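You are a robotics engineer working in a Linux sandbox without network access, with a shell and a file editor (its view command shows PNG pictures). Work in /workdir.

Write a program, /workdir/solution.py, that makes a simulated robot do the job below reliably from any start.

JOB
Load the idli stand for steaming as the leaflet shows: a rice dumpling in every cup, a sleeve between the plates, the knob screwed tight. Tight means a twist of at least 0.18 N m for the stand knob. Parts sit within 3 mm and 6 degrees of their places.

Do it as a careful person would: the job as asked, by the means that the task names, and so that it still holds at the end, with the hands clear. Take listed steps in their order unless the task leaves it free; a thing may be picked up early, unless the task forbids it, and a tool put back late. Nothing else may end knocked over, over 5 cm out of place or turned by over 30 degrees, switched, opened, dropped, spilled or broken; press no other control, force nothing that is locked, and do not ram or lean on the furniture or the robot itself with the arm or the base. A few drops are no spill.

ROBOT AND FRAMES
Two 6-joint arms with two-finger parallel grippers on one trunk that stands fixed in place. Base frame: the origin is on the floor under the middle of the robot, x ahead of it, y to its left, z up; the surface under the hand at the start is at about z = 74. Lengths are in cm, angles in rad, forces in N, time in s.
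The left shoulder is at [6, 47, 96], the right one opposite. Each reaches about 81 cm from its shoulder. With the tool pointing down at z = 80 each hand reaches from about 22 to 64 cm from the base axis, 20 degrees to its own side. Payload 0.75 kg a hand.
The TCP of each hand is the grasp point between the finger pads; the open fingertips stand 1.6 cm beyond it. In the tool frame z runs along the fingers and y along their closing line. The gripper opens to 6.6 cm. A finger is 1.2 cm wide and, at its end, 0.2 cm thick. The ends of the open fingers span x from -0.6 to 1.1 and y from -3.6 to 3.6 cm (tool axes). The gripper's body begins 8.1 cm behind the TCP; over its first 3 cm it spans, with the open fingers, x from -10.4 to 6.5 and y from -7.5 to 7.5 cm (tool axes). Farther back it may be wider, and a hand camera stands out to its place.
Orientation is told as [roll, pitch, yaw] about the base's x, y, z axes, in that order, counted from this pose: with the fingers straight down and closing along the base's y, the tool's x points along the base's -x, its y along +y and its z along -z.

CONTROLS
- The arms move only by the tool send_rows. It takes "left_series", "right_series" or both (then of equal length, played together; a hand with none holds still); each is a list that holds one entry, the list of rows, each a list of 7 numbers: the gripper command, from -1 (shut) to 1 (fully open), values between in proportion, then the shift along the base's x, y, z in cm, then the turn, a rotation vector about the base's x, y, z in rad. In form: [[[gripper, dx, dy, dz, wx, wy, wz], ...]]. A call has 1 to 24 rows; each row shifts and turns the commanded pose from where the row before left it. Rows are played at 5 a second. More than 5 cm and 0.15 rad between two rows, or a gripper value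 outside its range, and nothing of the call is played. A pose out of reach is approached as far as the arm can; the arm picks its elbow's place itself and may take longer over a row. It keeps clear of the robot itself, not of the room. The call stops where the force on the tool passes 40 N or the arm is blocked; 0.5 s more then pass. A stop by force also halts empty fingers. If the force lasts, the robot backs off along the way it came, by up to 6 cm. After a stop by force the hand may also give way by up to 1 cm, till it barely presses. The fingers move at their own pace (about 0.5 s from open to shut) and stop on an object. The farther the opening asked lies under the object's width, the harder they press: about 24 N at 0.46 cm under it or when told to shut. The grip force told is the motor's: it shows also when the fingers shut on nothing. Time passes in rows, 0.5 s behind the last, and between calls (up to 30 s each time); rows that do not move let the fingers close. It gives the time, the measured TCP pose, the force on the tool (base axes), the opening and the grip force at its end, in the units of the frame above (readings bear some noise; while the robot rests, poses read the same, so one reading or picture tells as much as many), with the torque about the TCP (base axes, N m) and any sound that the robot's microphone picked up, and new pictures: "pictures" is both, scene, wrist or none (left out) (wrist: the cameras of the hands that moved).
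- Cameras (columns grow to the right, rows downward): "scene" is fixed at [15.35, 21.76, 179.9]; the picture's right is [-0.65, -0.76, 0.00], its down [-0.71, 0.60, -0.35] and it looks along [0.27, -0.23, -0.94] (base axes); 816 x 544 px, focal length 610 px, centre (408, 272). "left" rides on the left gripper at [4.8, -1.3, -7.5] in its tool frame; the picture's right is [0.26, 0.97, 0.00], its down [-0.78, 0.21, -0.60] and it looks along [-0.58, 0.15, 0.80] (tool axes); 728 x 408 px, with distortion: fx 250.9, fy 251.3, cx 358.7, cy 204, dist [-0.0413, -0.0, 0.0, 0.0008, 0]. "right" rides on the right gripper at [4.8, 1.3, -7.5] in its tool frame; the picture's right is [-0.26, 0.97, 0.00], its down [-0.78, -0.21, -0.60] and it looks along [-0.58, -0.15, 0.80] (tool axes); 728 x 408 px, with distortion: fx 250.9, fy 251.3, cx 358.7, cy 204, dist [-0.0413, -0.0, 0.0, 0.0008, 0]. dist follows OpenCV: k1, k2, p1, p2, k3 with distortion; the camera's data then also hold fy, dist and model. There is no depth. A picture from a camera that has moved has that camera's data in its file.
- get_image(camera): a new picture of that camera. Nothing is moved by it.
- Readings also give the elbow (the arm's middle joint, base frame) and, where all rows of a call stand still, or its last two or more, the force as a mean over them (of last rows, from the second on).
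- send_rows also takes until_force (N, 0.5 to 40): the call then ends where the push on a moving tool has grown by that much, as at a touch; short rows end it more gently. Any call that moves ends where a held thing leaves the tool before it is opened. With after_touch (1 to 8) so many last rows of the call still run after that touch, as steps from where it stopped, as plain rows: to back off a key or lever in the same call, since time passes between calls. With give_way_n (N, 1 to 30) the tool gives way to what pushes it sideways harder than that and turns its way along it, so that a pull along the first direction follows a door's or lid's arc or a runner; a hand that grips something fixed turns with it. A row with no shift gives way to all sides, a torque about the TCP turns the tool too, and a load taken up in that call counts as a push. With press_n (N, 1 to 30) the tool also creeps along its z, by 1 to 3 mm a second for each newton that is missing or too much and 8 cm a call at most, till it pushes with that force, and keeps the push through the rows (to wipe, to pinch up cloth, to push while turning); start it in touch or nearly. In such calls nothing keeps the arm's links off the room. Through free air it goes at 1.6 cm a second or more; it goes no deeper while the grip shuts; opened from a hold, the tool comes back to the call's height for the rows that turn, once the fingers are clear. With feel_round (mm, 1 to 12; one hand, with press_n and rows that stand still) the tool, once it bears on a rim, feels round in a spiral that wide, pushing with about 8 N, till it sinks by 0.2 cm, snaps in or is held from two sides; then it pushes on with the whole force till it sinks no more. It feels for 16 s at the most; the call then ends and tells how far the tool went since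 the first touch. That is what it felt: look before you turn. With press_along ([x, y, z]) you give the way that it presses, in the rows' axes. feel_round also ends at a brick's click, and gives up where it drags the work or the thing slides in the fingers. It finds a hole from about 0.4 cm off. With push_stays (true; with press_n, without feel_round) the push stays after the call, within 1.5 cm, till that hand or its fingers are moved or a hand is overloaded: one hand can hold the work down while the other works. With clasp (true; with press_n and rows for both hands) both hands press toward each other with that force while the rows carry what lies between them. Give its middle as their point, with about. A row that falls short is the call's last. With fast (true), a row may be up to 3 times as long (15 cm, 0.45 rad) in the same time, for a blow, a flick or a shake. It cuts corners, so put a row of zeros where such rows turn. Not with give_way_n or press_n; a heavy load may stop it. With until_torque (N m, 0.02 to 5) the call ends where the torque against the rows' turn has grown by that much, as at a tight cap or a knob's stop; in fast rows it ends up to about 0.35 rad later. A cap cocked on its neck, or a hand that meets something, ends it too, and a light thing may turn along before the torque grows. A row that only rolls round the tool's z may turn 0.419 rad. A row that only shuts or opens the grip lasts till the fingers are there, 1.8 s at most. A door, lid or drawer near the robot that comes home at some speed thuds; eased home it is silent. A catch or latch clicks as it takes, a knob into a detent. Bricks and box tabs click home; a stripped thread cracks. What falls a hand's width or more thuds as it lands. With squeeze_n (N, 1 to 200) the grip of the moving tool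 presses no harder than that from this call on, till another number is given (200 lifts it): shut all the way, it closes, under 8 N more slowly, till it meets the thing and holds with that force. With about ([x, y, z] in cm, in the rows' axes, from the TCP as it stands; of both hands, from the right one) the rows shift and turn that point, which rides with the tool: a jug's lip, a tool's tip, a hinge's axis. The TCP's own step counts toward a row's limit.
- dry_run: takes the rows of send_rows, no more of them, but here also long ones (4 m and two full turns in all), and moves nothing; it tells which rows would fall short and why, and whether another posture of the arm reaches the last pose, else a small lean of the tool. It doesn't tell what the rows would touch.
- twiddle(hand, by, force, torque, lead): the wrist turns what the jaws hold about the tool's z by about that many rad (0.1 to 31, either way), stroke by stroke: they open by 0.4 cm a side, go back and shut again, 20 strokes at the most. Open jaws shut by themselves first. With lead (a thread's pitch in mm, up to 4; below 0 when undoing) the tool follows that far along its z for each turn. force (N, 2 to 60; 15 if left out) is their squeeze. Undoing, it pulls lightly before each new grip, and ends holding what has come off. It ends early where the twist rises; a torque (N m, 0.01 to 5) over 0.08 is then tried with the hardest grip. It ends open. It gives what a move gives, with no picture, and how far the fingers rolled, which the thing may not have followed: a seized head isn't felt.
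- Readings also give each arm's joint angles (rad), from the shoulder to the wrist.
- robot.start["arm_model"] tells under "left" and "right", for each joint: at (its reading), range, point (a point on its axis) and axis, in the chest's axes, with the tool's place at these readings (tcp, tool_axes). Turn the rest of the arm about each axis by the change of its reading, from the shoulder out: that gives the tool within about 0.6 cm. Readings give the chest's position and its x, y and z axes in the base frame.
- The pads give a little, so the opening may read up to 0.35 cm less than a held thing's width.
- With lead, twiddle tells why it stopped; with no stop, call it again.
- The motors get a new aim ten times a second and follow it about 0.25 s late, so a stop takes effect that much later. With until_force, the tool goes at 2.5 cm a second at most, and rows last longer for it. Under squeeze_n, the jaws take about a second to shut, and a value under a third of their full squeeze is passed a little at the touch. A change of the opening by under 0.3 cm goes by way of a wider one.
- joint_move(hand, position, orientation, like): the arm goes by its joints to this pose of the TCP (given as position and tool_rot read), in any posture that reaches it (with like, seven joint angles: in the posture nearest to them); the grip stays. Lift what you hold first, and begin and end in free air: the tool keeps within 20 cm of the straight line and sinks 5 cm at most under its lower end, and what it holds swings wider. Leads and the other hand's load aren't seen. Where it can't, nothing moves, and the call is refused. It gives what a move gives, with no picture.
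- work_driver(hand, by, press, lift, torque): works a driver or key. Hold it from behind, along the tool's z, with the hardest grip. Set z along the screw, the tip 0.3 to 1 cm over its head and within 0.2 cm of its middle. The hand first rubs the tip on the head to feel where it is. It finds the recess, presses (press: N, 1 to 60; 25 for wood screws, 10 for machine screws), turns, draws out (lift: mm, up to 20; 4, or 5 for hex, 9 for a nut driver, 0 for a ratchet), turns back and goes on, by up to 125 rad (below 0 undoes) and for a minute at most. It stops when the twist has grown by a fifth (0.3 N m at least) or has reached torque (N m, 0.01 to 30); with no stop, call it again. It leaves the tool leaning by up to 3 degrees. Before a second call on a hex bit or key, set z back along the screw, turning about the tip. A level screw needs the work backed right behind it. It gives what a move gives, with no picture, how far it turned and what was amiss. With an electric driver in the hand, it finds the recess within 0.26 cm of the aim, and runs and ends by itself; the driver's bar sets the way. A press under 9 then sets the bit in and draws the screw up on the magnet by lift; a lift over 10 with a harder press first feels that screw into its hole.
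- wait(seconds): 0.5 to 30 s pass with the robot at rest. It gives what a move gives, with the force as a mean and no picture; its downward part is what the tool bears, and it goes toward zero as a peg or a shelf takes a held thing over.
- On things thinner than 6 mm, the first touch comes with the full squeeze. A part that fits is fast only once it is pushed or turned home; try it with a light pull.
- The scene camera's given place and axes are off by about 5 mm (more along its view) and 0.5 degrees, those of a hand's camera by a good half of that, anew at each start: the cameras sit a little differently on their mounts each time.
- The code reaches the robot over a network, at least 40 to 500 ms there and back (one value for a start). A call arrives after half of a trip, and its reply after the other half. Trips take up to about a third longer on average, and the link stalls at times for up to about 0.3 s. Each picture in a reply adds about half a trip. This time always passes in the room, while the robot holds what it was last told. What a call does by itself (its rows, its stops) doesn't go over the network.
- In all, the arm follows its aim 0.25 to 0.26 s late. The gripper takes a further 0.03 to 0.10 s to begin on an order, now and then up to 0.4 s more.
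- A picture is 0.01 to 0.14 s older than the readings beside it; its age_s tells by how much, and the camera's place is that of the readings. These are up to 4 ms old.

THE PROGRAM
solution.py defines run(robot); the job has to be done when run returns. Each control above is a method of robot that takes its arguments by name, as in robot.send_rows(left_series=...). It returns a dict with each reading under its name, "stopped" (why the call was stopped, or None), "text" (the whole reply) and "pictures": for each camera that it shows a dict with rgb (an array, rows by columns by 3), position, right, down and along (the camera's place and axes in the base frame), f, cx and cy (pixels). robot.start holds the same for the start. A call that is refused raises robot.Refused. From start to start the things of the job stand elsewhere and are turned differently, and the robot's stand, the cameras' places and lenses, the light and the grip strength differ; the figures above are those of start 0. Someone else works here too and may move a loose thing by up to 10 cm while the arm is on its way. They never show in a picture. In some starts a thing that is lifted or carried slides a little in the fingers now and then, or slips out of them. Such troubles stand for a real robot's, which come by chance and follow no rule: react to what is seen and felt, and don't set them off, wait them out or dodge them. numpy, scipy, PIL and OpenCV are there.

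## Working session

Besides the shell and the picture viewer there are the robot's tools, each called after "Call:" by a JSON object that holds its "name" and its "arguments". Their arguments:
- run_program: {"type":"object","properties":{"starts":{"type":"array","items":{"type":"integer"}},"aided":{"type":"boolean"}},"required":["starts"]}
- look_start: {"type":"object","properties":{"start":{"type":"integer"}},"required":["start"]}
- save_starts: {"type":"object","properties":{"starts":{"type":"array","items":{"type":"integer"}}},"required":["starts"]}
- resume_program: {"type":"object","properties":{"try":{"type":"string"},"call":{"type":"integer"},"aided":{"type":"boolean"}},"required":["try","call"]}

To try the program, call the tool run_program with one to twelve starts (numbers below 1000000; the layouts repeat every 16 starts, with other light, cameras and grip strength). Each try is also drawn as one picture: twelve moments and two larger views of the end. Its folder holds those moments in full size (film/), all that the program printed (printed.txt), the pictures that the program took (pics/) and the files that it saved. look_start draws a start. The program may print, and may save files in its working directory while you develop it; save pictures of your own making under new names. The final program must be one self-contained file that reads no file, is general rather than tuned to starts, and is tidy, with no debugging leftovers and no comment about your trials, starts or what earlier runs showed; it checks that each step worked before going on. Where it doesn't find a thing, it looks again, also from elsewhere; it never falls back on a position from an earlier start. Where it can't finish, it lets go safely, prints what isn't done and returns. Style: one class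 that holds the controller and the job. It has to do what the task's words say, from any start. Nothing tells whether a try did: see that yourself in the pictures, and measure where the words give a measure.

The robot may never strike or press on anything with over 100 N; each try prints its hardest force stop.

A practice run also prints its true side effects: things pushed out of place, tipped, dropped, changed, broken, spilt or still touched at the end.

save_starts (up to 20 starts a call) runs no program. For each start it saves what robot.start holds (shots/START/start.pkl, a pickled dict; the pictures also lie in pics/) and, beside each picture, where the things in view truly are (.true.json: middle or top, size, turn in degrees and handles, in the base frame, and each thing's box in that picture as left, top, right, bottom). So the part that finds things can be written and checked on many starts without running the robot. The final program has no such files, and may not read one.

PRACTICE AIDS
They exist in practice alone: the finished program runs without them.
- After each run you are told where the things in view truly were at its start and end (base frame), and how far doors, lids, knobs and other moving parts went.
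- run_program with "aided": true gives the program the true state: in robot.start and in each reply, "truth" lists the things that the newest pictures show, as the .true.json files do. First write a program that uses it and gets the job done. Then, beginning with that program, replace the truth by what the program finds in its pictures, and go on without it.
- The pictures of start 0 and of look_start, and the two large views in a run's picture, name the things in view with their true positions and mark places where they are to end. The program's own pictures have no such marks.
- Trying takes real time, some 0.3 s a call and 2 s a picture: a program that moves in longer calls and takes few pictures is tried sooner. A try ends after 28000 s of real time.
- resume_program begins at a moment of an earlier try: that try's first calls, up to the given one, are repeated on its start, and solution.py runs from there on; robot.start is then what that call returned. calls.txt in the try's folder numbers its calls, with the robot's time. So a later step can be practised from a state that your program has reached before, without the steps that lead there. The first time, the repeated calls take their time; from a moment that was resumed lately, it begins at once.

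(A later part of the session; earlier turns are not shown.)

```bash
cd /workdir && wc -l src/*.py && cat mk.sh && cat src/a_base.py
```

```text
  342 src/a_base.py
  132 src/b_find.py
  219 src/c_arm.py
  206 src/d_ctl.py
  435 src/e_job.py
 1334 total
#!/bin/bash
# usage: mk.sh experiment.py [state.pkl]
cd /workdir
cat src/[a-y]_*.py dev/dbg.py > solution.py
if [ -n "$2" ]; then python3 -c "import base64,sys;print('BLOB=base64.b64decode(%r)'%base64.b64encode(open('$2','rb').read()))" >> solution.py; fi
cat $1 >> solution.py
python3 -c "import solution"
"""Loads the idli stand as its leaflet shows: three plates, each filled with four dumplings,
the middle one staggered, a sleeve between each two, and the knob screwed tight on top.

Lengths are in cm and angles in rad. A part's place is the middle of its foot.
"""
import itertools
import math
from types import SimpleNamespace as Record

import cv2
import numpy as np
from numpy.lib.stride_tricks import sliding_window_view
from scipy.ndimage import gaussian_filter1d
from scipy.optimize import least_squares

deg = math.radians
TAU = 2 * math.pi
EYE, UP = np.eye(3), np.array([0.0, 0.0, 1.0])
DOWN, MIRROR = np.diag([-1.0, 1.0, -1.0]), np.diag([1.0, -1.0, 1.0])

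# The table and the parts.
TABLE, BOARD = 74.0, 74.9
BASE_RADIUS, COLLAR_TOP, ROD_RADIUS, ROD_TOP = 6.2, 1.8, 0.4, 16.3
PLATE_RADIUS, BEAD, DECK, HUB_RADIUS, HUB_TOP, CUP_RADIUS, CUP_CIRCLE = 7.66, 0.2, 1.41, 1.09, 3.2, 2.53, 4.5
DUMPLING_RADIUS, DUMPLING_HALF, DUMPLING_MIDDLE, CUP_FLOOR = 1.88, 1.79, 1.58, 0.25
SLEEVE_RADIUS, SLEEVE_TOP = 1.1, 1.8
KNOB_RADIUS, KNOB_STEM, KNOB_NECK, KNOB_TOP = 1.55, 1.0, 1.6, 3.0

# The arms: link lengths, joint friction as a dead band, and sag under their own weight.
UPPER_ARM, FOREARM, HAND, ELBOW_BEND = math.hypot(30, 6), 30.0, 20.0, math.atan2(6, 30)
DEAD_BAND = np.array([2.3, 19.0, 8.5, 2.3, 3.3, 3.5]) * 1e-3
SAG = np.array([[0, 14, 0, 0, 0, 0], [0, 14, 6, 0, 0, 0], [0, 7, -4, 10, 15, 0]]).T * 1e-3
YIELD = np.array([0, 0.5, 0.5, 1.0, 1.0, 0]) * 1e-4
OPEN, HOVER, DROP = 6.6, 4.5, 0.75

# The stand is loaded where both arms reach it well.
SITE = np.array([31.0, -2.0, TABLE])

# The table and the robot's platform, as wide posts (x, y, radius, top, rounding).
FURNITURE = [(0, 0, 200, TABLE, 0), (-1e4, 0, 1e4 + 19.5, 82.5, 0)]


# ---------------------------------------------------------------- geometry

def vec(*values):
    return np.array(values, float)


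def norm(v):
    return float(np.linalg.norm(v))


def wrap(angle, period=TAU):
    return (angle + period / 2) % period - period / 2


def rot(vector):
    return cv2.Rodrigues(np.array(vector, float))[0]


def rotvec(R):
    axis = vec(R[2, 1] - R[1, 2], R[0, 2] - R[2, 0], R[1, 0] - R[0, 1]) / 2
    sine = norm(axis)
    return axis if sine < 1e-9 else axis * math.atan2(sine, (np.trace(R) - 1) / 2) / sine


def ry(angle):
    c, s = math.cos(angle), math.sin(angle)
    return np.array([[c, 0, s], [0, 1, 0], [-s, 0, c]])


def rz(angle):
    c, s = math.cos(angle), math.sin(angle)
    return np.array([[c, -s, 0], [s, c, 0], [0, 0, 1]])


def bearing(v):
    return math.atan2(v[1], v[0])


def heading(angle):
    return vec(math.cos(angle), math.sin(angle), 0)


def apart(a, b):
    """The level distance between two places."""
    return math.hypot(a[0] - b[0], a[1] - b[1])


def attitude(yaw, tilt):
    """Tool axes with the fingers raised by tilt from straight down, toward the bearing yaw."""
    return rz(yaw) @ ry(-tilt) @ DOWN


# ---------------------------------------------------------------- kinematics

def links(q):
    """The frames of turret, upper arm, forearm and tool of a right arm."""
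    turret = rz(q[0])
    fore = turret @ ry(q[1] + q[2])
    return turret, turret @ ry(q[1] + ELBOW_BEND), fore, fore @ rz(q[3]) @ ry(q[4]) @ rz(q[5])


def forward(arm, q):
    _, upper, fore, tool = links(q)
    p = UPPER_ARM * upper[:, 2] + FOREARM * fore[:, 2] + HAND * tool[:, 2]
    return arm.shoulder + arm.side @ p, arm.side @ tool @ arm.side


def inverse(arm, p, R):
    """The joint angles for a tool pose, elbow up; None where it is out of reach."""
    R = arm.side @ R @ arm.side
    wrist = arm.side @ (p - arm.shoulder) - HAND * R[:, 2]
    cosine = (wrist @ wrist - UPPER_ARM ** 2 - FOREARM ** 2) / (2 * UPPER_ARM * FOREARM)
    if abs(cosine) > 1:
        return None
    elbow = math.acos(cosine)
    lift = (math.atan2(math.hypot(wrist[0], wrist[1]), wrist[2])
            - math.atan2(FOREARM * math.sin(elbow), UPPER_ARM + FOREARM * cosine))
    W = (rz(bearing(wrist)) @ ry(lift + elbow)).T @ R
    return vec(bearing(wrist), lift - ELBOW_BEND, elbow + ELBOW_BEND, math.atan2(W[1, 2], W[0, 2]),
               math.acos(np.clip(W[2, 2], -1, 1)), math.atan2(W[2, 1], -W[2, 0]))


def levers(q):
    """For each joint, the torque arm of a unit weight at the end of each unit link."""
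    turret, upper, fore, tool = links(q)
    axes = np.array([UP, turret[:, 1], turret[:, 1], fore[:, 2], fore @ rz(q[3])[:, 1], tool[:, 2]])
    table = np.zeros((6, 3))
    for column, (link, joints) in enumerate(((upper[:, 2], 2), (fore[:, 2], 3), (tool[:, 2], 6))):
        table[:joints, column] = axes[:joints, 0] * link[1] - axes[:joints, 1] * link[0]
    return table


# ---------------------------------------------------------------- outlines of the parts
# An outline takes the camera's place in the part's frame; it gives edge points and tangents.

def ring(radius, z, count, at=(0, 0), middle=0.0, span=TAU):
    a = middle + span * ((np.arange(count) + 0.5) / count - 0.5)
    return (np.c_[at[0] + radius * np.cos(a), at[1] + radius * np.sin(a), np.full(count, z)],
            np.c_[-np.sin(a), np.cos(a), np.zeros(count)])


def flanks(radius, low, high, count, eye):
    spread = math.acos(min(1.0, radius / max(math.hypot(eye[0], eye[1]), 1e-6)))
    z = np.linspace(low, high, count)[:, None] * UP
    return (np.vstack([radius * heading(bearing(eye) + s * spread) + z for s in (1, -1)]),
            np.tile(UP, (2 * count, 1)))


def near_arc(radius, z, count, eye):
    return ring(radius, z, count, middle=bearing(eye), span=deg(160))


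def join(*pieces):
    return np.vstack([p[0] for p in pieces]), np.vstack([p[1] for p in pieces])


def cup_places():
    return [CUP_CIRCLE * heading(k * TAU / 4) for k in range(4)]


def rim_outline(eye):
    """The outer edge of a plate's rolled rim."""
    points, tangents = ring(PLATE_RADIUS - BEAD, DECK - 0.04, 96)
    out = np.cross(tangents, points - eye)
    out *= np.sign((out * points)[:, :2].sum(1, keepdims=True)) / np.linalg.norm(out, axis=1, keepdims=True)
    return points + BEAD * out, tangents


def plate_outline(eye):
    inner_rim = [ring(PLATE_RADIUS - BEAD + 0.02, DECK, 64)] if norm(eye) < 16 else []
    return join(rim_outline(eye), *inner_rim, ring(HUB_RADIUS - 0.04, HUB_TOP, 24),
                *[ring(CUP_RADIUS, DECK, 28, cup) for cup in cup_places()])


def dumpling_outline(eye):
    size = vec(DUMPLING_RADIUS, DUMPLING_RADIUS, DUMPLING_HALF)
    e = (eye - DUMPLING_MIDDLE * UP) / size
    far = max(norm(e), 1.01)
    e = e / norm(e)
    u = np.cross(e, vec(0.31, 0.53, 0.11))
    u /= norm(u)
    v = np.cross(e, u)
    t = np.arange(40)[:, None] * TAU / 40
    edge = e / far + math.sqrt(1 - far ** -2) * (u * np.cos(t) + v * np.sin(t))
    return edge * size + DUMPLING_MIDDLE * UP, (v * np.cos(t) - u * np.sin(t)) * size


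def sleeve_outline(eye):
    return join(ring(SLEEVE_RADIUS, SLEEVE_TOP, 32), flanks(SLEEVE_RADIUS, 0.2, SLEEVE_TOP - 0.2, 6, eye),
                near_arc(SLEEVE_RADIUS, 0, 12, eye))


def knob_outline(eye):
    return join(ring(KNOB_RADIUS, KNOB_TOP, 20, middle=bearing(-eye), span=deg(180)),
                flanks(KNOB_RADIUS, KNOB_NECK, KNOB_TOP, 5, eye), near_arc(KNOB_RADIUS, KNOB_NECK, 12, eye),
                flanks(KNOB_STEM, 0.1, 0.8, 3, eye), near_arc(KNOB_STEM, 0, 8, eye))


def stand_outline(eye):
    return join(ring(BASE_RADIUS, 0.4, 72), flanks(ROD_RADIUS, COLLAR_TOP + 0.5, ROD_TOP - 0.3, 20, eye))


def finger_outline(eye):
    """The inner, end and outer edges of both open fingers, in the tool's frame."""
    corners = np.array([(-1.785, 0.45, -3.0), (-0.145, 0, 1.505), (0.85, 0.03, 1.595), (1.425, 1.535, -1.5)])
    fingers = [(corners + [0, OPEN / 2, 0]) * [1, s, 1] for s in (1, -1)]
    return join(*[(np.linspace(a, b, count + 2)[1:-1], np.tile((b - a) / norm(b - a), (count, 1)))
                  for finger in fingers for a, b, count in zip(finger, finger[1:], (14, 6, 12))])


# ---------------------------------------------------------------- pictures

def camera_axes(picture):
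    u, _, vt = np.linalg.svd(np.array([picture["right"], picture["down"], picture["along"]], float))
    return u @ vt


def make_view(picture, position, axes):
    """A picture with its camera (axes as rows), prepared for finding edges."""
    lab = cv2.cvtColor(picture["rgb"].astype(np.float32) / 255, cv2.COLOR_RGB2Lab)
    return Record(position=position, axes=axes, tensors={},
                  focal=vec(picture["f"], picture.get("fy", picture["f"])),
                  centre=vec(picture["cx"], picture["cy"]) - 0.5,
                  lens=np.array(picture.get("dist", np.zeros(5)), float),
                  lab=cv2.GaussianBlur(lab * np.float32([1, 1.6, 1.6]), (0, 0), 0.6),
                  hidden=np.zeros(lab.shape[:2], np.uint8))


def project(view, points):
    local = (points - view.position) @ view.axes.T
    x = local[..., :2] / np.maximum(local[..., 2:], 1e-3)
    r2, k = np.minimum((x * x).sum(-1, keepdims=True), 5.0), view.lens
    bent = x * (1 + r2 * (k[0] + r2 * (k[1] + r2 * k[4])))
    bent += 2 * x * (x[..., :1] * k[3] + x[..., 1:] * k[2]) + r2 * k[[3, 2]]
    return bent * view.focal + view.centre


def hide(view, bodies, margin=3):
    """The view without the pixels that these convex bodies (sets of points) cover."""
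    hidden = view.hidden.copy()
    for body in bodies:
        body = body[(body - view.position) @ view.axes[2] > 0.5]
        if len(body) > 2:
            hull = cv2.convexHull(project(view, body).clip(-3000, 3000).round().astype(np.int32))
            cv2.fillConvexPoly(hidden, hull, 1)
            cv2.polylines(hidden, [hull], True, 1, 2 * margin)
    return Record(**{**vars(view), "hidden": hidden})


def visible(view, pixels):
    rows, columns = view.hidden.shape
    u = np.clip(pixels[..., 0], 0, columns - 1).astype(int)
    v = np.clip(pixels[..., 1], 0, rows - 1).astype(int)
    return (u > 1) & (u < columns - 2) & (v > 1) & (v < rows - 2) & (view.hidden[v, u] == 0)


def sample(image, pixels):
    pixels = pixels.astype(np.float32)
    return cv2.remap(image, pixels[..., 0], pixels[..., 1], cv2.INTER_LINEAR, borderMode=cv2.BORDER_REPLICATE)


def trace(view, outline, place, axes):
    """An outline's points (from the part's place), their pixels, and its normals in the picture."""
    points, tangents = outline(axes.T @ (view.position - place))
    points = points @ axes.T
    pixels = project(view, place + points)
    along = project(view, place + points + 0.01 * tangents @ axes.T) - pixels
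    along /= np.linalg.norm(along, axis=1, keepdims=True) + 1e-12
    return points, pixels, along[:, ::-1] * [1, -1]


def edge_score(view, pixels, normals, blur):
    """From 0 to 1: how well each row of pixels lies on edges that run across the normals."""
    if blur not in view.tensors:
        smooth = cv2.GaussianBlur(view.lab, (0, 0), blur)
        gx, gy = (cv2.Sobel(smooth, -1, dx, 1 - dx, scale=blur / 8) for dx in (1, 0))
        view.tensors[blur] = np.dstack([(gx * gx).sum(2), (gx * gy).sum(2), (gy * gy).sum(2)])
    t, (nx, ny) = sample(view.tensors[blur], pixels), normals.T
    across = np.maximum(nx * nx * t[..., 0] + 2 * nx * ny * t[..., 1] + ny * ny * t[..., 2], 0)
    along = np.maximum(t[..., 0] + t[..., 2] - across, 0)
    strength, seen = np.maximum(np.sqrt(across) - 1.5 * np.sqrt(along), 0), visible(view, pixels)
    return (seen * strength / (strength + 1.5)).sum(-1) / np.maximum(seen.sum(-1), 0.6 * len(normals))


def scan(view, outline, place, axes, reach, height=0.0):
    """Scores a grid of places around a guess; gives the places, their scores and the grid's step."""
    points, _, normals = trace(view, outline, place, axes)
    scale = view.focal[0] / norm(place - view.position)
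    step = max(2 / scale, reach / 16)
    level, upright = (np.arange(-round(r / step), round(r / step) + 1) * step for r in (reach, height))
    places = place + np.stack(np.meshgrid(level, level, upright), -1).reshape(-1, 3)
    blur, skip = round(np.clip(1.4 * step * scale, 2, 8)) / 2, max(1, len(points) // 90)
    return places, edge_score(view, project(view, places[:, None] + points[::skip]), normals[::skip], blur), step


def peaks(places, scores, spacing, count):
    found = []
    while len(found) < count and scores.max() > 0:
        best = int(np.argmax(scores))
        found.append(places[best])
        scores = np.where(np.linalg.norm(places - places[best], axis=1) < spacing, 0, scores)
    return found


def nearest_edges(view, pixels, normals, width):
    """Each pixel's offset along its normal to the best edge within width, and that edge's weight."""
    steps = np.arange(-width - 1, width + 1.01, 0.5)
    line, along = pixels[:, None] + steps[:, None] * normals[:, None], normals[:, None, ::-1] * [-1, 1]
    profile = sum(sample(view.lab, line + k * along) for k in (-1, 0, 1)) / 3
    slope, steps = np.linalg.norm(profile[:, 2:] - profile[:, :-2], axis=2), steps[2:-2]
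    is_peak = (slope[:, 1:-1] >= slope[:, :-2]) & (slope[:, 1:-1] >= slope[:, 2:])
    best = np.argmax(np.sqrt(slope[:, 1:-1]) * is_peak * np.exp(-0.5 * (steps / width) ** 2), 1)
    row = np.arange(len(best))
    a, b, c = (slope[row, best + k] for k in range(3))
    offset = steps[best] + 0.25 * np.clip((a - c) / np.minimum(a - 2 * b + c, -1e-6), -1, 1)
    return offset, visible(view, pixels) * is_peak[row, best] * b * b / (b * b + 4)


def fit(view, outline, place, axes, doubt, widths=(5, 3, 2, 2), start=None):
    """Fits an outline to the picture's edges. doubt: how far off the guess may be, in three
    shifts and three turns. The result's quality is the share of the visible outline on edges."""
    doubt = np.maximum(np.array(doubt, float), 1e-6)
    change = np.zeros(6) if start is None else np.r_[start - place, 0, 0, 0]
    for width in widths:
        at = place + change[:3]
        points, pixels, normals = trace(view, outline, at, rot(change[3:]) @ axes)
        offset, weight = nearest_edges(view, pixels, normals, width)
        motions = list(EYE) + [np.cross(axis, points) for axis in EYE]
        J = np.stack([((project(view, at + points + 1e-3 * m) - pixels) * normals).sum(1)
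                      for m in motions], 1) * 1e3 * doubt
        step = np.zeros(6)
        for _ in range(5):
            w = weight / (1 + ((offset - J @ step) / (0.3 * width)) ** 2) ** 2
            H = J.T @ (J * w[:, None]) + np.eye(6)
            step = np.linalg.solve(H, J.T @ (w * offset) - change / doubt)
        change = change + step * doubt
    seen = visible(view, pixels)
    return Record(place=place + change[:3], axes=rot(change[3:]) @ axes, seen=seen.mean(),
                  quality=(weight * (np.abs(offset - J @ step) < 0.9)).sum() / max(seen.sum(), 0.3 * len(seen)),
                  cov=np.linalg.inv(H) * np.outer(doubt, doubt))
```

```bash
cd /workdir && cat src/b_find.py
```

```text
# ---------------------------------------------------------------- finding the parts

def top_colour(view, part, place):
    """Lightness and colourfulness of a part's upper face, and the lightness around it."""
    face, around = (sample(view.lab, project(view, place + ring(*r, 24)[0])[None])[0]
                    for r in (part.face, (1.25 * part.radius + 0.3, part.face[1])))
    light, a, b = np.median(face, axis=0)
    return light, math.hypot(a, b) / (light + 16), np.median(around[:, 0])


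def looks_white(light, colour, around):
    return light > 35 and colour < 0.6 and light > 0.9 * around


def looks_steel(light, colour, around):
    return light > 15 and colour < 0.5


def looks_black(light, colour, around):
    return light < 0.7 * around


def rim_balls(radius, z, size):
    return np.c_[ring(radius - size, z, 16)[0], np.full(16, size)]


# face: a ring on the upper side; least: the fit's quality that counts; balls and posts: the shape for
# keeping clear; grasp and width: where it is held and how wide it is there; squeeze and weight in N.
STAND = Record(name="stand", count=1, outline=stand_outline, rough=stand_outline, radius=BASE_RADIUS,
               face=(4.5, 0.4), looks=looks_steel, least=0.5, balls=rim_balls(BASE_RADIUS, 0.5, 0.5),
               posts=[(BASE_RADIUS, 0.6, 0), (ROD_RADIUS, ROD_TOP, 0)],
               grasp=12.5, width=2 * ROD_RADIUS, squeeze=200, weight=4.5)
PLATE = Record(name="plate", count=3, outline=plate_outline, rough=rim_outline, radius=PLATE_RADIUS,
               face=(7.3, DECK), looks=looks_steel, least=0.45, balls=rim_balls(PLATE_RADIUS, 1.0, 1.0),
               posts=[(PLATE_RADIUS, DECK, 0), (HUB_RADIUS, HUB_TOP, 0)],
               grasp=2.75, width=2 * HUB_RADIUS, squeeze=200, weight=1.0)
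DUMPLING = Record(name="dumpling", count=12, outline=dumpling_outline, rough=dumpling_outline,
                  radius=DUMPLING_RADIUS, face=(0.7, 2.2), looks=looks_white, least=0.55,
                  balls=np.array([[0, 0, 1.7, 1.8]]), posts=[(0, DUMPLING_MIDDLE, 1.85)],
                  grasp=1.7, width=3.7, squeeze=5, weight=0.25)
SLEEVE = Record(name="sleeve", count=2, outline=sleeve_outline, rough=sleeve_outline, radius=SLEEVE_RADIUS,
                face=(0.85, SLEEVE_TOP), looks=looks_steel, least=0.5, balls=np.array([[0, 0, 1.1, 1.1]]),
                posts=[(SLEEVE_RADIUS, SLEEVE_TOP, 0)], grasp=1.25, width=2 * SLEEVE_RADIUS, squeeze=200, weight=0.3)
KNOB = Record(name="knob", count=1, outline=knob_outline, rough=knob_outline, radius=KNOB_RADIUS,
              face=(0.8, KNOB_TOP), looks=looks_black, least=0.4, balls=np.array([[0, 0, 1.5, 1.5]]),
              posts=[(KNOB_RADIUS, KNOB_TOP, 0)], grasp=2.3, width=2 * KNOB_RADIUS, squeeze=200, weight=0.2)


def make_thing(part, place, axes=EYE):
    """A part that stands upright at a place."""
    return Record(part=part, place=np.array(place, float), axes=rz(bearing(axes[:, 0])))


def hulls_of(thing):
    """Convex bodies around a thing, for masking it in pictures."""
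    if thing.part is DUMPLING:
        return ball_hulls([np.r_[thing.place + DUMPLING_MIDDLE * UP, DUMPLING_RADIUS]])
    return [thing.place + np.vstack([ring(radius, z, 24)[0] for z in (0, top)]) @ thing.axes.T
            for radius, top, _ in thing.part.posts]


def ball_hulls(balls):
    corners = np.array([c for c in itertools.product((-1, 0, 1), repeat=3) if any(c)], float)
    corners /= np.linalg.norm(corners, axis=1, keepdims=True)
    return [ball[:3] + 1.1 * ball[3] * corners for ball in balls]


def refine(view, part, guess, start, doubt, axes=None):
    """Fits a part from a rough start. A plate's turn is searched for unless axes are given."""
    if part is PLATE and axes is None:
        rim = fit(view, rim_outline, guess, EYE, doubt, start=start)
        yaws = np.arange(30) * TAU / 120
        traces = [trace(view, plate_outline, rim.place, rz(yaw)) for yaw in yaws]
        axes = rz(yaws[np.argmax([edge_score(view, t[1][None], t[2], 1.5)[0] for t in traces])])
        start = rim.place
    found = fit(view, part.outline, guess, EYE if axes is None else axes, doubt, start=start)
    found.part = part
    found.sure = found.quality > part.least and found.seen > 0.3 and part.looks(*top_colour(view, part, found.place))
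    return found


def locate(view, part, guess, reach, height=0.15, lean=0.01, axes=None, lenient=False):
    """The part nearest in looks to what is expected within reach of the guess, or None."""
    places, scores, step = scan(view, part.rough if axes is None else part.outline, guess,
                                EYE if axes is None else axes, reach, height)
    doubt = [reach, reach, height, lean, lean, 0.1 * (part is PLATE)]
    found = [refine(view, part, guess, start, doubt, axes) for start in peaks(places, scores, 3 * step, 3)]
    found = [f for f in found if f.sure or lenient and f.quality > 0.8 * part.least and f.seen > 0.3]
    return max(found, key=lambda f: f.quality, default=None)


def locate_rod(view, foot, low):
    """The top of the stand's rod, found as a shaded band above the height low; None if unseen."""
    side, across = heading(bearing(foot - view.position) + TAU / 4), np.arange(-80, 81) * 0.025
    heights = np.arange(low + 0.2, ROD_TOP - 0.1, 0.1)[:, None, None] * UP
    pixels = project(view, foot + heights + across[:, None] * side)
    window = across[48:-48]
    seen = sliding_window_view(visible(view, pixels), len(window), axis=1).all(2)
    strips = sliding_window_view(cv2.blur(sample(view.lab, pixels), (1, 3)), len(window), axis=1)
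    blur = 1.2 * norm(foot + ROD_TOP * UP - view.position) / view.focal[0]
    band = gaussian_filter1d((np.abs(window) < ROD_RADIUS + 0.01) * np.vander(window, 2).T, blur / 0.025)
    plain, banded = (((strips - strips @ basis @ np.linalg.pinv(basis)) ** 2).mean((2, 3)) + 0.1
                     for basis in (np.vander(window, 2), np.c_[np.vander(window, 2), band.T]))
    seen &= np.cumsum(seen[::-1], axis=0)[::-1] <= 45
    scores = (seen * np.log(plain / banded)).sum(0) / np.maximum(seen.sum(0), 15)
    best = int(np.argmax(scores))
    if scores[best] < 0.5 or best in (0, len(scores) - 1):
        return None
    return Record(place=foot + ROD_TOP * UP + across[best + len(window) // 2] * side, quality=scores[best])


def survey(view, part, level):
    """All parts of one kind that a picture shows at about this level within the arms' reach."""
    places, scores = [], []
    for x, y in itertools.product(np.arange(20, 76, 6.0), np.arange(-60, 67, 6.0)):
        tile = vec(x, y, level)
        near = (tile - view.position) @ view.axes[2] > 6
        if near and visible(view, project(view, tile + ring(3, 0, 8)[0])).any():
            grid, score, _ = scan(view, part.rough, tile, EYE, 3.1)
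            places.append(grid)
            scores.append(score)
    if not places:
        return []
    starts = peaks(np.vstack(places), np.concatenate(scores), 0.7 * part.radius, 40 if part.radius < 3 else 10)
    doubt = [1, 1, 0.5, 0.01, 0.01, 0.1 * (part is PLATE)]
    found = []
    for f in sorted((refine(view, part, p, p, doubt) for p in starts), key=lambda f: -f.quality):
        if f.sure and f.seen > 0.6 and all(apart(f.place, g.place) > 1.7 * part.radius for g in found):
            found.append(f)
    return found
```

```bash
cd /workdir && cat src/c_arm.py src/d_ctl.py
```

```text
# ---------------------------------------------------------------- the arms

def make_arm(start, name):
    """An arm's model. error holds its six joint offsets and its camera's shift and turn."""
    model, picture = start["arm_model"][name], start["pictures"][name]
    arm = Record(name=name, sign=1 if name == "left" else -1, side=MIRROR if name == "left" else EYE,
                 shoulder=np.round(start["chest position"], 1) + model["point"][1],
                 limits=np.delete(model["range"], 2, 0).T, error=np.zeros(12),
                 sliding=np.zeros(6), bias=np.zeros(6), load=0.0, opening=OPEN, held=None, gripped=0.0, adrift=True)
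    read(arm, start)
    arm.command = arm.q
    arm.lens_place, arm.lens_axes = arm.R.T @ (picture["position"] - arm.p), camera_axes(picture) @ arm.R
    arm.lens_shift, arm.lens_doubt = measure_mount(make_view(picture, arm.lens_place, arm.lens_axes))
    return arm


def measure_mount(view):
    """How far a hand's camera sits off its told place, by its view of the fingers, and how surely."""
    places, scores, step = scan(view, finger_outline, np.zeros(3), EYE, 0.9, 0.9)
    best = max((fit(view, finger_outline, np.zeros(3), EYE, [0.3] * 3 + [deg(0.3)] * 3, (5, 4, 3, 2, 2), start)
                for start in peaks(places, scores, 3 * step, 4)), key=lambda f: f.quality)
    if best.quality < 0.6:
        return np.zeros(3), 0.3
    return best.axes.T @ (view.position - best.place) - view.position, 0.06


def read(arm, reply):
    roll, pitch, yaw = reply[arm.name + "_tool_rot"]
    told = np.delete(reply[arm.name + "_joint angles"], 2)
    finer = inverse(arm, vec(*reply[arm.name + "_position"]), rz(yaw) @ ry(pitch) @ rot([roll, 0, 0]) @ DOWN)
    set_joints(arm, finer if finer is not None and np.abs(finer - told).max() < 0.01 else told)
    arm.width = reply[arm.name + "_grip_width"]


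def set_joints(arm, q):
    arm.q = q
    arm.p, arm.R = forward(arm, q + arm.error[:6])


def camera_pose(arm, q, error):
    p, R = forward(arm, q + error[:6])
    return p + R @ (arm.lens_place + arm.lens_shift + error[6:9]), arm.lens_axes @ (R @ rot(error[9:])).T


def joints_for(arm, p, R):
    """The joint readings at which the tool truly has this pose; None if that is awkward."""
    q = inverse(arm, p, R)
    if q is None:
        return None
    q = q - arm.error[:6]
    inside = (q > arm.limits[0] + 0.1).all() and (q < arm.limits[1] - [0.1, 0, 0.1, 0.1, 0.1, 0.1]).all()
    return q if inside and q[2] > ELBOW_BEND + 0.3 and q[4] > 0.15 else None


def droop(arm, q):
    """How far the joints' aims must lie beyond q to hold the arm and its load there."""
    table = levers(q)
    return (table * SAG).sum(1) + arm.load * YIELD * (table @ [UPPER_ARM, FOREARM, HAND])


def grasp_point(thing, R):
    """Where the tool stands when it holds a thing near the fingers' ends with this attitude."""
    pinch = vec(0, 0, 0.7) if R[2, 2] < -0.995 else vec(0.3, 0, 0.4 if thing.part is STAND else 0.9)
    return thing.place + thing.part.grasp * UP - R @ pinch


def in_hand(arm):
    """The held thing where it is now."""
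    return Record(part=arm.held.part, place=arm.p + arm.R @ arm.held.offset, axes=arm.R @ arm.held.turn)


def hold(arm, thing):
    """Notes how a thing sits in the hand."""
    arm.held = Record(part=thing.part, offset=arm.R.T @ (thing.place - arm.p), turn=arm.R.T @ thing.axes)
    arm.load = thing.part.weight


def finger_hulls(arm):
    """Convex bodies around the two fingers, for masking them in pictures."""
    blade = [(-0.4, 0, 1.6), (0.95, 0, 1.6), (-0.4, 0.25, 1.6), (0.95, 0.25, 1.6),
             (1.65, 0, -2.1), (1.65, 1.8, -2.1), (-1.3, 0, -3.8), (-1.3, 2.0, -3.8)]
    root = [(x, y, z) for x, z in ((1.6, -2.1), (2.55, -3.5), (2.6, -5.0), (-1.3, -3.8), (-2.0, -8), (2.0, -8))
            for y in (0, 2.5)]
    return [arm.p + ((np.array(body) + [0, arm.width / 2, 0]) * [1, s, 1]) @ arm.R.T
            for body in (blade, root) for s in (1, -1)]


def arm_balls(arm, q, opening=None):
    """Balls (x, y, z, radius) that fill the hand, the forearm and what the hand holds."""
    half = (opening or arm.width) / 2
    finger = [(-0.1, 0.15, 1.35, 0.25), (0.6, 0.15, 1.35, 0.25), (-0.2, 0.35, 0.2, 0.45), (0.7, 0.35, 0.2, 0.45),
              (-0.3, 0.65, -1.2, 0.7), (0.8, 0.65, -1.2, 0.7), (-0.5, 0.9, -2.6, 0.9), (1.2, 0.9, -2.6, 0.9),
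              (-1.0, 1.1, -4.5, 1.2), (2.0, 1.1, -4.3, 1.2)]
    balls = [(x, s * (half + y), z, r) for x, y, z, r in finger for s in (1, -1)]
    balls += [(0, y, -8.3, 1.9) for y in (-6, -4, -2, 0, 2, 4, 6)] + [(0, 0, -z, 3.2) for z in (11.5, 14, 17, 20)]
    balls += [(5.4, -1.3 * arm.sign, -7.8, 1.3), (3.2, -arm.sign, -8.4, 0.8), (-4.5, 0, -12.3, 0.8)]
    balls += [(x, y, -11.5, 1.8) for x in (-7.3, -9.0) for y in (-1, 1)]
    balls = np.array(balls, float)
    if arm.held:
        load = arm.held.part.balls.copy()
        load[:, :3] = arm.held.offset + load[:, :3] @ arm.held.turn.T
        balls = np.vstack([balls, load])
    p, R = forward(arm, q + arm.error[:6])
    balls[:, :3] = p + balls[:, :3] @ R.T
    back = arm.side @ links(q + arm.error[:6])[2][:, 2]
    return np.vstack([balls, [np.r_[p - HAND * R[:, 2] - d * back, 3.2] for d in range(4, 31, 4)]])


def gap_to_posts(balls, posts):
    """The least gap between balls and upright posts (x, y, radius, top, rounding)."""
    out = np.linalg.norm(balls[:, None, :2] - posts[:, :2], axis=2) - posts[:, 2]
    over = balls[:, 2:3] - posts[:, 3]
    gaps = np.hypot(np.maximum(out, 0), np.maximum(over, 0)) + np.minimum(np.maximum(out, over), 0)
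    return float((gaps - posts[:, 4] - balls[:, 3:]).min(initial=99))


def gap_to_balls(balls, others):
    return float((np.linalg.norm(balls[:, None, :3] - others[:, :3], axis=2) - balls[:, 3:] - others[:, 3]).min())


def segment(arm, start, end, jointwise=False):
    """Closely spaced joint readings from one set to another, straight in space or in the joints."""
    (p0, R0), (p1, R1) = (forward(arm, q + arm.error[:6]) for q in (start, end))
    count = int(max(norm(p1 - p0) / 1.5, np.abs(end - start).max() / 0.08)) + 1
    shares = np.arange(1, count + 1) / count
    if jointwise or np.abs(end - start).max() < 0.05:
        return [start + (end - start) * s for s in shares]
    turn = rotvec(R1 @ R0.T)
    path = [joints_for(arm, p0 + (p1 - p0) * s, rot(turn * s) @ R0) for s in shares[:-1]] + [end]
    if any(q is None for q in path) or np.abs(np.diff([start] + path, axis=0)).max() > 0.3:
        return None
    return path


def timed(arm, path, speed):
    """The path as one point for each row, eased at both ends."""
    path = np.array([arm.q] + list(path))
    poses = [forward(arm, q) for q in path]
    times = np.cumsum([0] + [
        max(norm(p1 - p0) / speed, norm(rotvec(R1 @ R0.T)) / 0.58, np.abs(dq).max() / 0.9, 1e-6)
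        for (p0, R0), (p1, R1), dq in zip(poses, poses[1:], np.diff(path, axis=0))])
    count = int(times[-1] * 5 * 1.22) + 1
    s = np.arange(1, count + 1) / count
    s = 0.55 * s + 0.45 * s * s * (3 - 2 * s)
    return list(np.array([np.interp(s * times[-1], times, column) for column in path.T]).T)


def solve_errors(arms, marks, sightings):
    """Joint offsets and camera errors that best explain the sightings of marks of known height.

    A sighting holds a camera (an arm and its joints, or the scene camera's told pose), the
    marks' numbers, their places in the camera's frame and a weight matrix for each."""
    doubt = [np.r_[np.radians([1.5, 1, 1, 3.5, 2, 2.5]), [arm.lens_doubt] * 3, [deg(0.3)] * 3] for arm in arms]
    doubt = np.r_[doubt[0], doubt[1], 0.5, 0.5, 0.8, [deg(0.5)] * 3, np.full(2 * len(marks), 2.0)]

    def unpack(x):
        x = x * doubt
        return x[:24].reshape(2, 12), x[24:30], marks + np.c_[x[30:].reshape(-1, 2), np.zeros(len(marks))]

    def misfit(x):
        errors, scene_error, places = unpack(x)
        rows = [x]
        for s in sightings:
            if s.arm is None:
                position, axes = s.position + scene_error[:3], s.axes @ rot(scene_error[3:]).T
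            else:
                position, axes = camera_pose(s.arm, s.q, errors[int(s.arm is arms[1])])
            wrong = np.einsum("nij,nj->ni", s.weights, (places[s.numbers] - position) @ axes.T - s.places)
            rows.append((wrong / (1 + (wrong ** 2).sum(1, keepdims=True) / 9) ** 0.35).ravel())
        return np.concatenate(rows)

    return unpack(least_squares(misfit, np.zeros(len(doubt)), max_nfev=10).x)


def marks_of(thing):
    """The points by which a plate or a dumpling serves for calibration."""
    if thing.part is PLATE:
        return thing.place + (np.array(cup_places()) + DECK * UP) @ thing.axes.T
    return thing.place[None] + DUMPLING_MIDDLE * UP


def sight(view, things, pivot):
    """Finds known things in the picture of a camera that may be turned by degrees about pivot."""
    def together(eye):
        pieces = [(t, *t.part.outline(t.axes.T @ (eye + pivot - t.place))) for t in things]
        return join(*[(p @ t.axes.T + t.place - pivot, d @ t.axes.T) for t, p, d in pieces])

    points, pixels, normals = trace(view, together, pivot, EYE)
    use = np.flatnonzero(visible(view, pixels))
    if len(use) < 60:
        return {}
    use = use[::len(use) // 150 + 1]
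    turns = np.array([rot(w) for w in deg(1) * np.mgrid[-7:8, -7:8, -7:8].reshape(3, -1).T])
    scores = edge_score(view, project(view, pivot + points[use] @ turns.transpose(0, 2, 1)), normals[use], 3.0)
    whole = max((fit(view, together, pivot, turns[i], [0.8] * 3 + [0.04] * 3, (9, 7, 5, 4, 3, 2, 2))
                 for i in np.argsort(-scores)[:6]), key=lambda f: f.quality)
    found = {}
    for number, t in enumerate(things):
        place = whole.place + whole.axes @ (t.place - pivot)
        f = refine(view, t.part, place, place, [1, 1, 1] + [0.03 * (t.part is PLATE)] * 3, whole.axes @ t.axes)
        if f.sure and f.seen > 0.6:
            found[number] = f
    return found


def make_sighting(view, found, first_mark, arm=None):
    numbers, places, weights = [], [], []
    for number, f in found.items():
        for k, mark in enumerate(marks_of(f)):
            local = view.axes @ (mark - view.position)
            by_size = local * 0.5 * norm(local) / (view.focal[0] * f.part.radius)
            cov = view.axes @ f.cov[:3, :3] @ view.axes.T + np.outer(by_size, by_size) + 0.06 ** 2 * EYE
            numbers.append(first_mark[number] + k)
            places.append(local)
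            weights.append(np.linalg.cholesky(np.linalg.inv(cov)).T)
    return Record(arm=arm, q=arm and arm.q, position=view.position, axes=view.axes,
                  numbers=numbers, places=np.array(places), weights=np.array(weights))


class IdliLoader:
    """The controller of both arms, and the job."""

    def __init__(self, robot):
        self.robot = robot
        self.arms = self.left, self.right = make_arm(robot.start, "left"), make_arm(robot.start, "right")
        self.scene_error = np.zeros(6)
        self.loose = []  # the stand and the parts that lie about, as last seen
        self.misses = []  # what was taken for a part and not found from close by
        self.stack = []  # the parts on the stand, in their order

    # ------------------------------------------------------------ moving

    def call(self, control, **arguments):
        reply = getattr(self.robot, control)(**arguments)
        for arm in self.arms:
            read(arm, reply)
        return reply

    def other(self, arm):
        return self.arms[arm is self.arms[0]]

    def send(self, arm, steps, **options):
        """Plays steps (a shift and a turn each); gives the last reply."""
        rows = [[2 * arm.opening / OPEN - 1, *map(float, step)] for step in steps]
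        for first in range(0, len(rows), 24):
            reply = self.call("send_rows", **{arm.name + "_series": [rows[first:first + 24]]}, **options)
            if reply["stopped"]:
                break
        return reply

    def play(self, arm, path, speed, learn=True, relax=False):
        """Follows a path of joint readings, aiming past friction and sag. True unless it was stopped."""
        before, previous, aims = arm.q, arm.q, []
        for q in timed(arm, path, speed):
            arm.sliding = np.where(np.abs(q - previous) > 4e-4, np.sign(q - previous), arm.sliding)
            aims.append(q + droop(arm, q) + arm.bias + DEAD_BAND * arm.sliding)
            previous = q
        if relax:
            aims += [aims[-1]] * 2 + [aims[-1] - DEAD_BAND * arm.sliding]
        steps, (p0, R0) = [], forward(arm, arm.command)
        for aim in aims:
            p1, R1 = forward(arm, aim)
            step = np.r_[p1 - p0, rotvec(R1 @ R0.T)]
            count = int(max(norm(step[:3]) / 4.9, norm(step[3:]) / 0.148)) + 1
            steps += [step / count] * count
            p0, R0 = p1, R1
        reply = self.send(arm, steps)
        if reply["stopped"] or "out of reach" in reply["text"]:
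            arm.command, arm.sliding, arm.adrift = arm.q, np.zeros(6), True
            return False
        arm.command = aims[-1]
        if learn:
            far = np.abs(previous - before).max() > 0.1
            arm.bias = arm.bias + (0.9 if far else 0.6) * np.abs(arm.sliding) * (previous - arm.q)
        if relax:
            arm.sliding = np.zeros(6)
        return True

    def jump(self, arm, q):
        """Goes to joint readings by the robot's own way, which also makes the arm's aim known."""
        aim = q + droop(arm, q)
        p, R = forward(arm, aim)
        M = R @ DOWN
        self.call("joint_move", hand=arm.name, position=p.tolist(), like=np.insert(aim, 2, 0).tolist(),
                  orientation=[math.atan2(M[2, 1], M[2, 2]), -math.asin(M[2, 0]), bearing(M[:, 0])])
        arm.command, arm.sliding, arm.bias, arm.adrift = aim, np.zeros(6), np.zeros(6), False

    def follow(self, arm, path, speed, **options):
        if not self.play(arm, path, speed, **options):
            raise RuntimeError(f"the {arm.name} arm was stopped")
        if arm.held and arm.width < 0.78 * arm.gripped:
            raise RuntimeError(f"the {arm.held.part.name} slipped out of the fingers")

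    def move(self, arm, p, R, speed=8.0, within=None, tries=4, **options):
        """Goes straight to a pose nearby and, with within, corrects till it is that near."""
        goal = joints_for(arm, p, R)
        if goal is None:
            raise RuntimeError("a pose is out of reach")
        for _ in range(tries):
            self.follow(arm, segment(arm, arm.q, goal) or segment(arm, arm.q, goal, jointwise=True), speed, **options)
            if within is None or norm(arm.p - p) < within:
                break

    def posts(self, but=None):
        things = [t for t in self.loose + self.stack if t is not but]
        return np.array(FURNITURE + [(*t.place[:2], radius, t.place[2] + top, rounding)
                                     for t in things for radius, top, rounding in t.part.posts])

    def gaps(self, arm, path):
        """For each set of joint readings, how far the arm stays from the parts and the other arm."""
        posts, others = self.posts(), arm_balls(self.other(arm), self.other(arm).q)
        return np.array([min(gap_to_posts(b, posts), gap_to_balls(b, others) - 1.5)
                         for b in (arm_balls(arm, q) for q in path)])

    def route(self, arm, p, R):
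        """The lowest clear way to a pose: straight, or up, across and down. None if there is none."""
        goal = joints_for(arm, p, R)
        if goal is None or self.gaps(arm, [goal])[0] < -0.2:
            return None
        ends, wanted = [(arm.p, arm.R), (p, R)], self.gaps(arm, [arm.q, goal])
        swerves = [np.zeros(3)] + [d * heading(k * TAU / 8) for d in (5, 10) for k in range(8)]
        detours = itertools.product(swerves, np.arange(max(arm.p[2], p[2]), 112, 2.5))
        best, least = None, -0.5
        for detour in [None, *detours]:
            corners = [arm.q, goal]
            if detour:
                corners[1:1] = [self.above(arm, at + detour[0], axes, detour[1]) for at, axes in ends]
            if any(q is None for q in corners):
                continue
            path = []
            for start, end in zip(corners, corners[1:]):
                straight = segment(arm, start, end) if arm.held or np.abs(end - start).max() < 0.6 else None
                path += straight or segment(arm, start, end, jointwise=True)
            places = np.array([forward(arm, q + arm.error[:6])[0] for q in path])
            needed = np.min([gap - 0.2 + 0.25 * np.linalg.norm(places - end[0], axis=1)
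                             for gap, end in zip(wanted, ends)], axis=0).clip(max=2.0)
            spare = (self.gaps(arm, path) - needed).min()
            if spare >= 0:
                return path
            if spare > least:
                best, least = path, spare
        return best

    def above(self, arm, p, R, height):
        """Joint readings for a pose raised to a height, drawn in as far as the reach demands."""
        inward = heading(bearing(arm.shoulder - p))
        options = (joints_for(arm, vec(p[0], p[1], height) + d * inward, R) for d in range(0, 9))
        return next((q for q in options if q is not None), None)

    def travel(self, arm, p, R):
        path = self.route(arm, p, R)
        if path is None:
            raise RuntimeError(f"the {arm.name} arm finds no clear way")
        self.follow(arm, path, 13.0 if arm.held else 19.0)

    def rest_pose(self, arm):
        yaw = -arm.sign * deg(55)
        return arm.shoulder + 27 * heading(yaw) + 5 * UP, attitude(yaw, 0)

    def park(self, arm):
        if norm(arm.p - self.rest_pose(arm)[0]) > 3:
            self.travel(arm, *self.rest_pose(arm))

    def grip(self, arm, opening, **options):
        arm.opening = opening
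        self.send(arm, [np.zeros(6)], **options)

    # ------------------------------------------------------------ looking

    def look(self, arm):
        """A picture of the hand's camera, with the fingers and the other hand masked."""
        picture = self.robot.get_image(camera=arm.name)["pictures"][arm.name]
        R = camera_axes(picture).T @ arm.lens_axes
        q = inverse(arm, picture["position"] - R @ arm.lens_place, R)
        if q is not None and np.abs(q - arm.q).max() < 0.05:
            set_joints(arm, q)
        view, other = make_view(picture, *camera_pose(arm, arm.q, arm.error)), self.other(arm)
        return hide(view, finger_hulls(arm) + ball_hulls(arm_balls(other, other.q)[20:39]))

    def overview(self):
        picture = self.robot.get_image(camera="scene")["pictures"]["scene"]
        view = make_view(picture, picture["position"] + self.scene_error[:3],
                         camera_axes(picture) @ rot(self.scene_error[3:]).T)
        return hide(view, [hull for arm in self.arms for hull in ball_hulls(arm_balls(arm, arm.q))])

    def vantage(self, arm, target, turn, tilt, distance):
        """A pose whose tool axis points at the target, turned away from the arm's own bearing."""
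        R = attitude(bearing(target - arm.shoulder) + turn, tilt)
        return target - distance * R[:, 2], R

    def views(self, arm, target, tilt, distance, turns):
        """Pictures of a target from those of these sides (in degrees) that the hand can get to."""
        for turn in turns:
            path = self.route(arm, *self.vantage(arm, target, deg(turn), deg(tilt), distance))
            if path is not None:
                self.follow(arm, path, 19.0, relax=True)
                yield self.look(arm)

    def calibrate(self):
        """Finds each arm's joint offsets and each camera's error from the plates and dumplings."""
        view = self.overview()
        found = [f for f in survey(view, PLATE, BOARD) + survey(view, DUMPLING, BOARD) if f.quality > 0.62]
        things = [make_thing(f.part, (*f.place[:2], BOARD), f.axes) for f in found]
        first = np.cumsum([0] + [len(marks_of(t)) for t in things])
        marks = np.vstack([marks_of(t) for t in things])
        sightings = [make_sighting(view, dict(enumerate(found)), first)]
        self.loose = list(things)
        self.note(view, [STAND])
        for arm in self.arms:
            target = np.mean([t.place for t in things if apart(t.place, arm.shoulder) < 60], axis=0)
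            for turn, tilt, distance in ((0, 5, 18), (-45, 38, 15), (-65, 8, 16), (65, 8, 16), (45, 38, 15)):
                self.travel(arm, *self.vantage(arm, target + 2 * UP, deg(turn), deg(tilt), distance))
                view = self.look(arm)
                seen = sight(view, things, arm.p)
                if seen:
                    sightings.append(make_sighting(view, seen, first, arm))
                    errors, self.scene_error, places = solve_errors(self.arms, marks, sightings)
                    for each, error in zip(self.arms, errors):
                        each.error = error
                        set_joints(each, each.q)
                    for t, a, b in zip(things, first, first[1:]):
                        t.place[:2] = places[a:b, :2].mean(0)
            self.park(arm)
```

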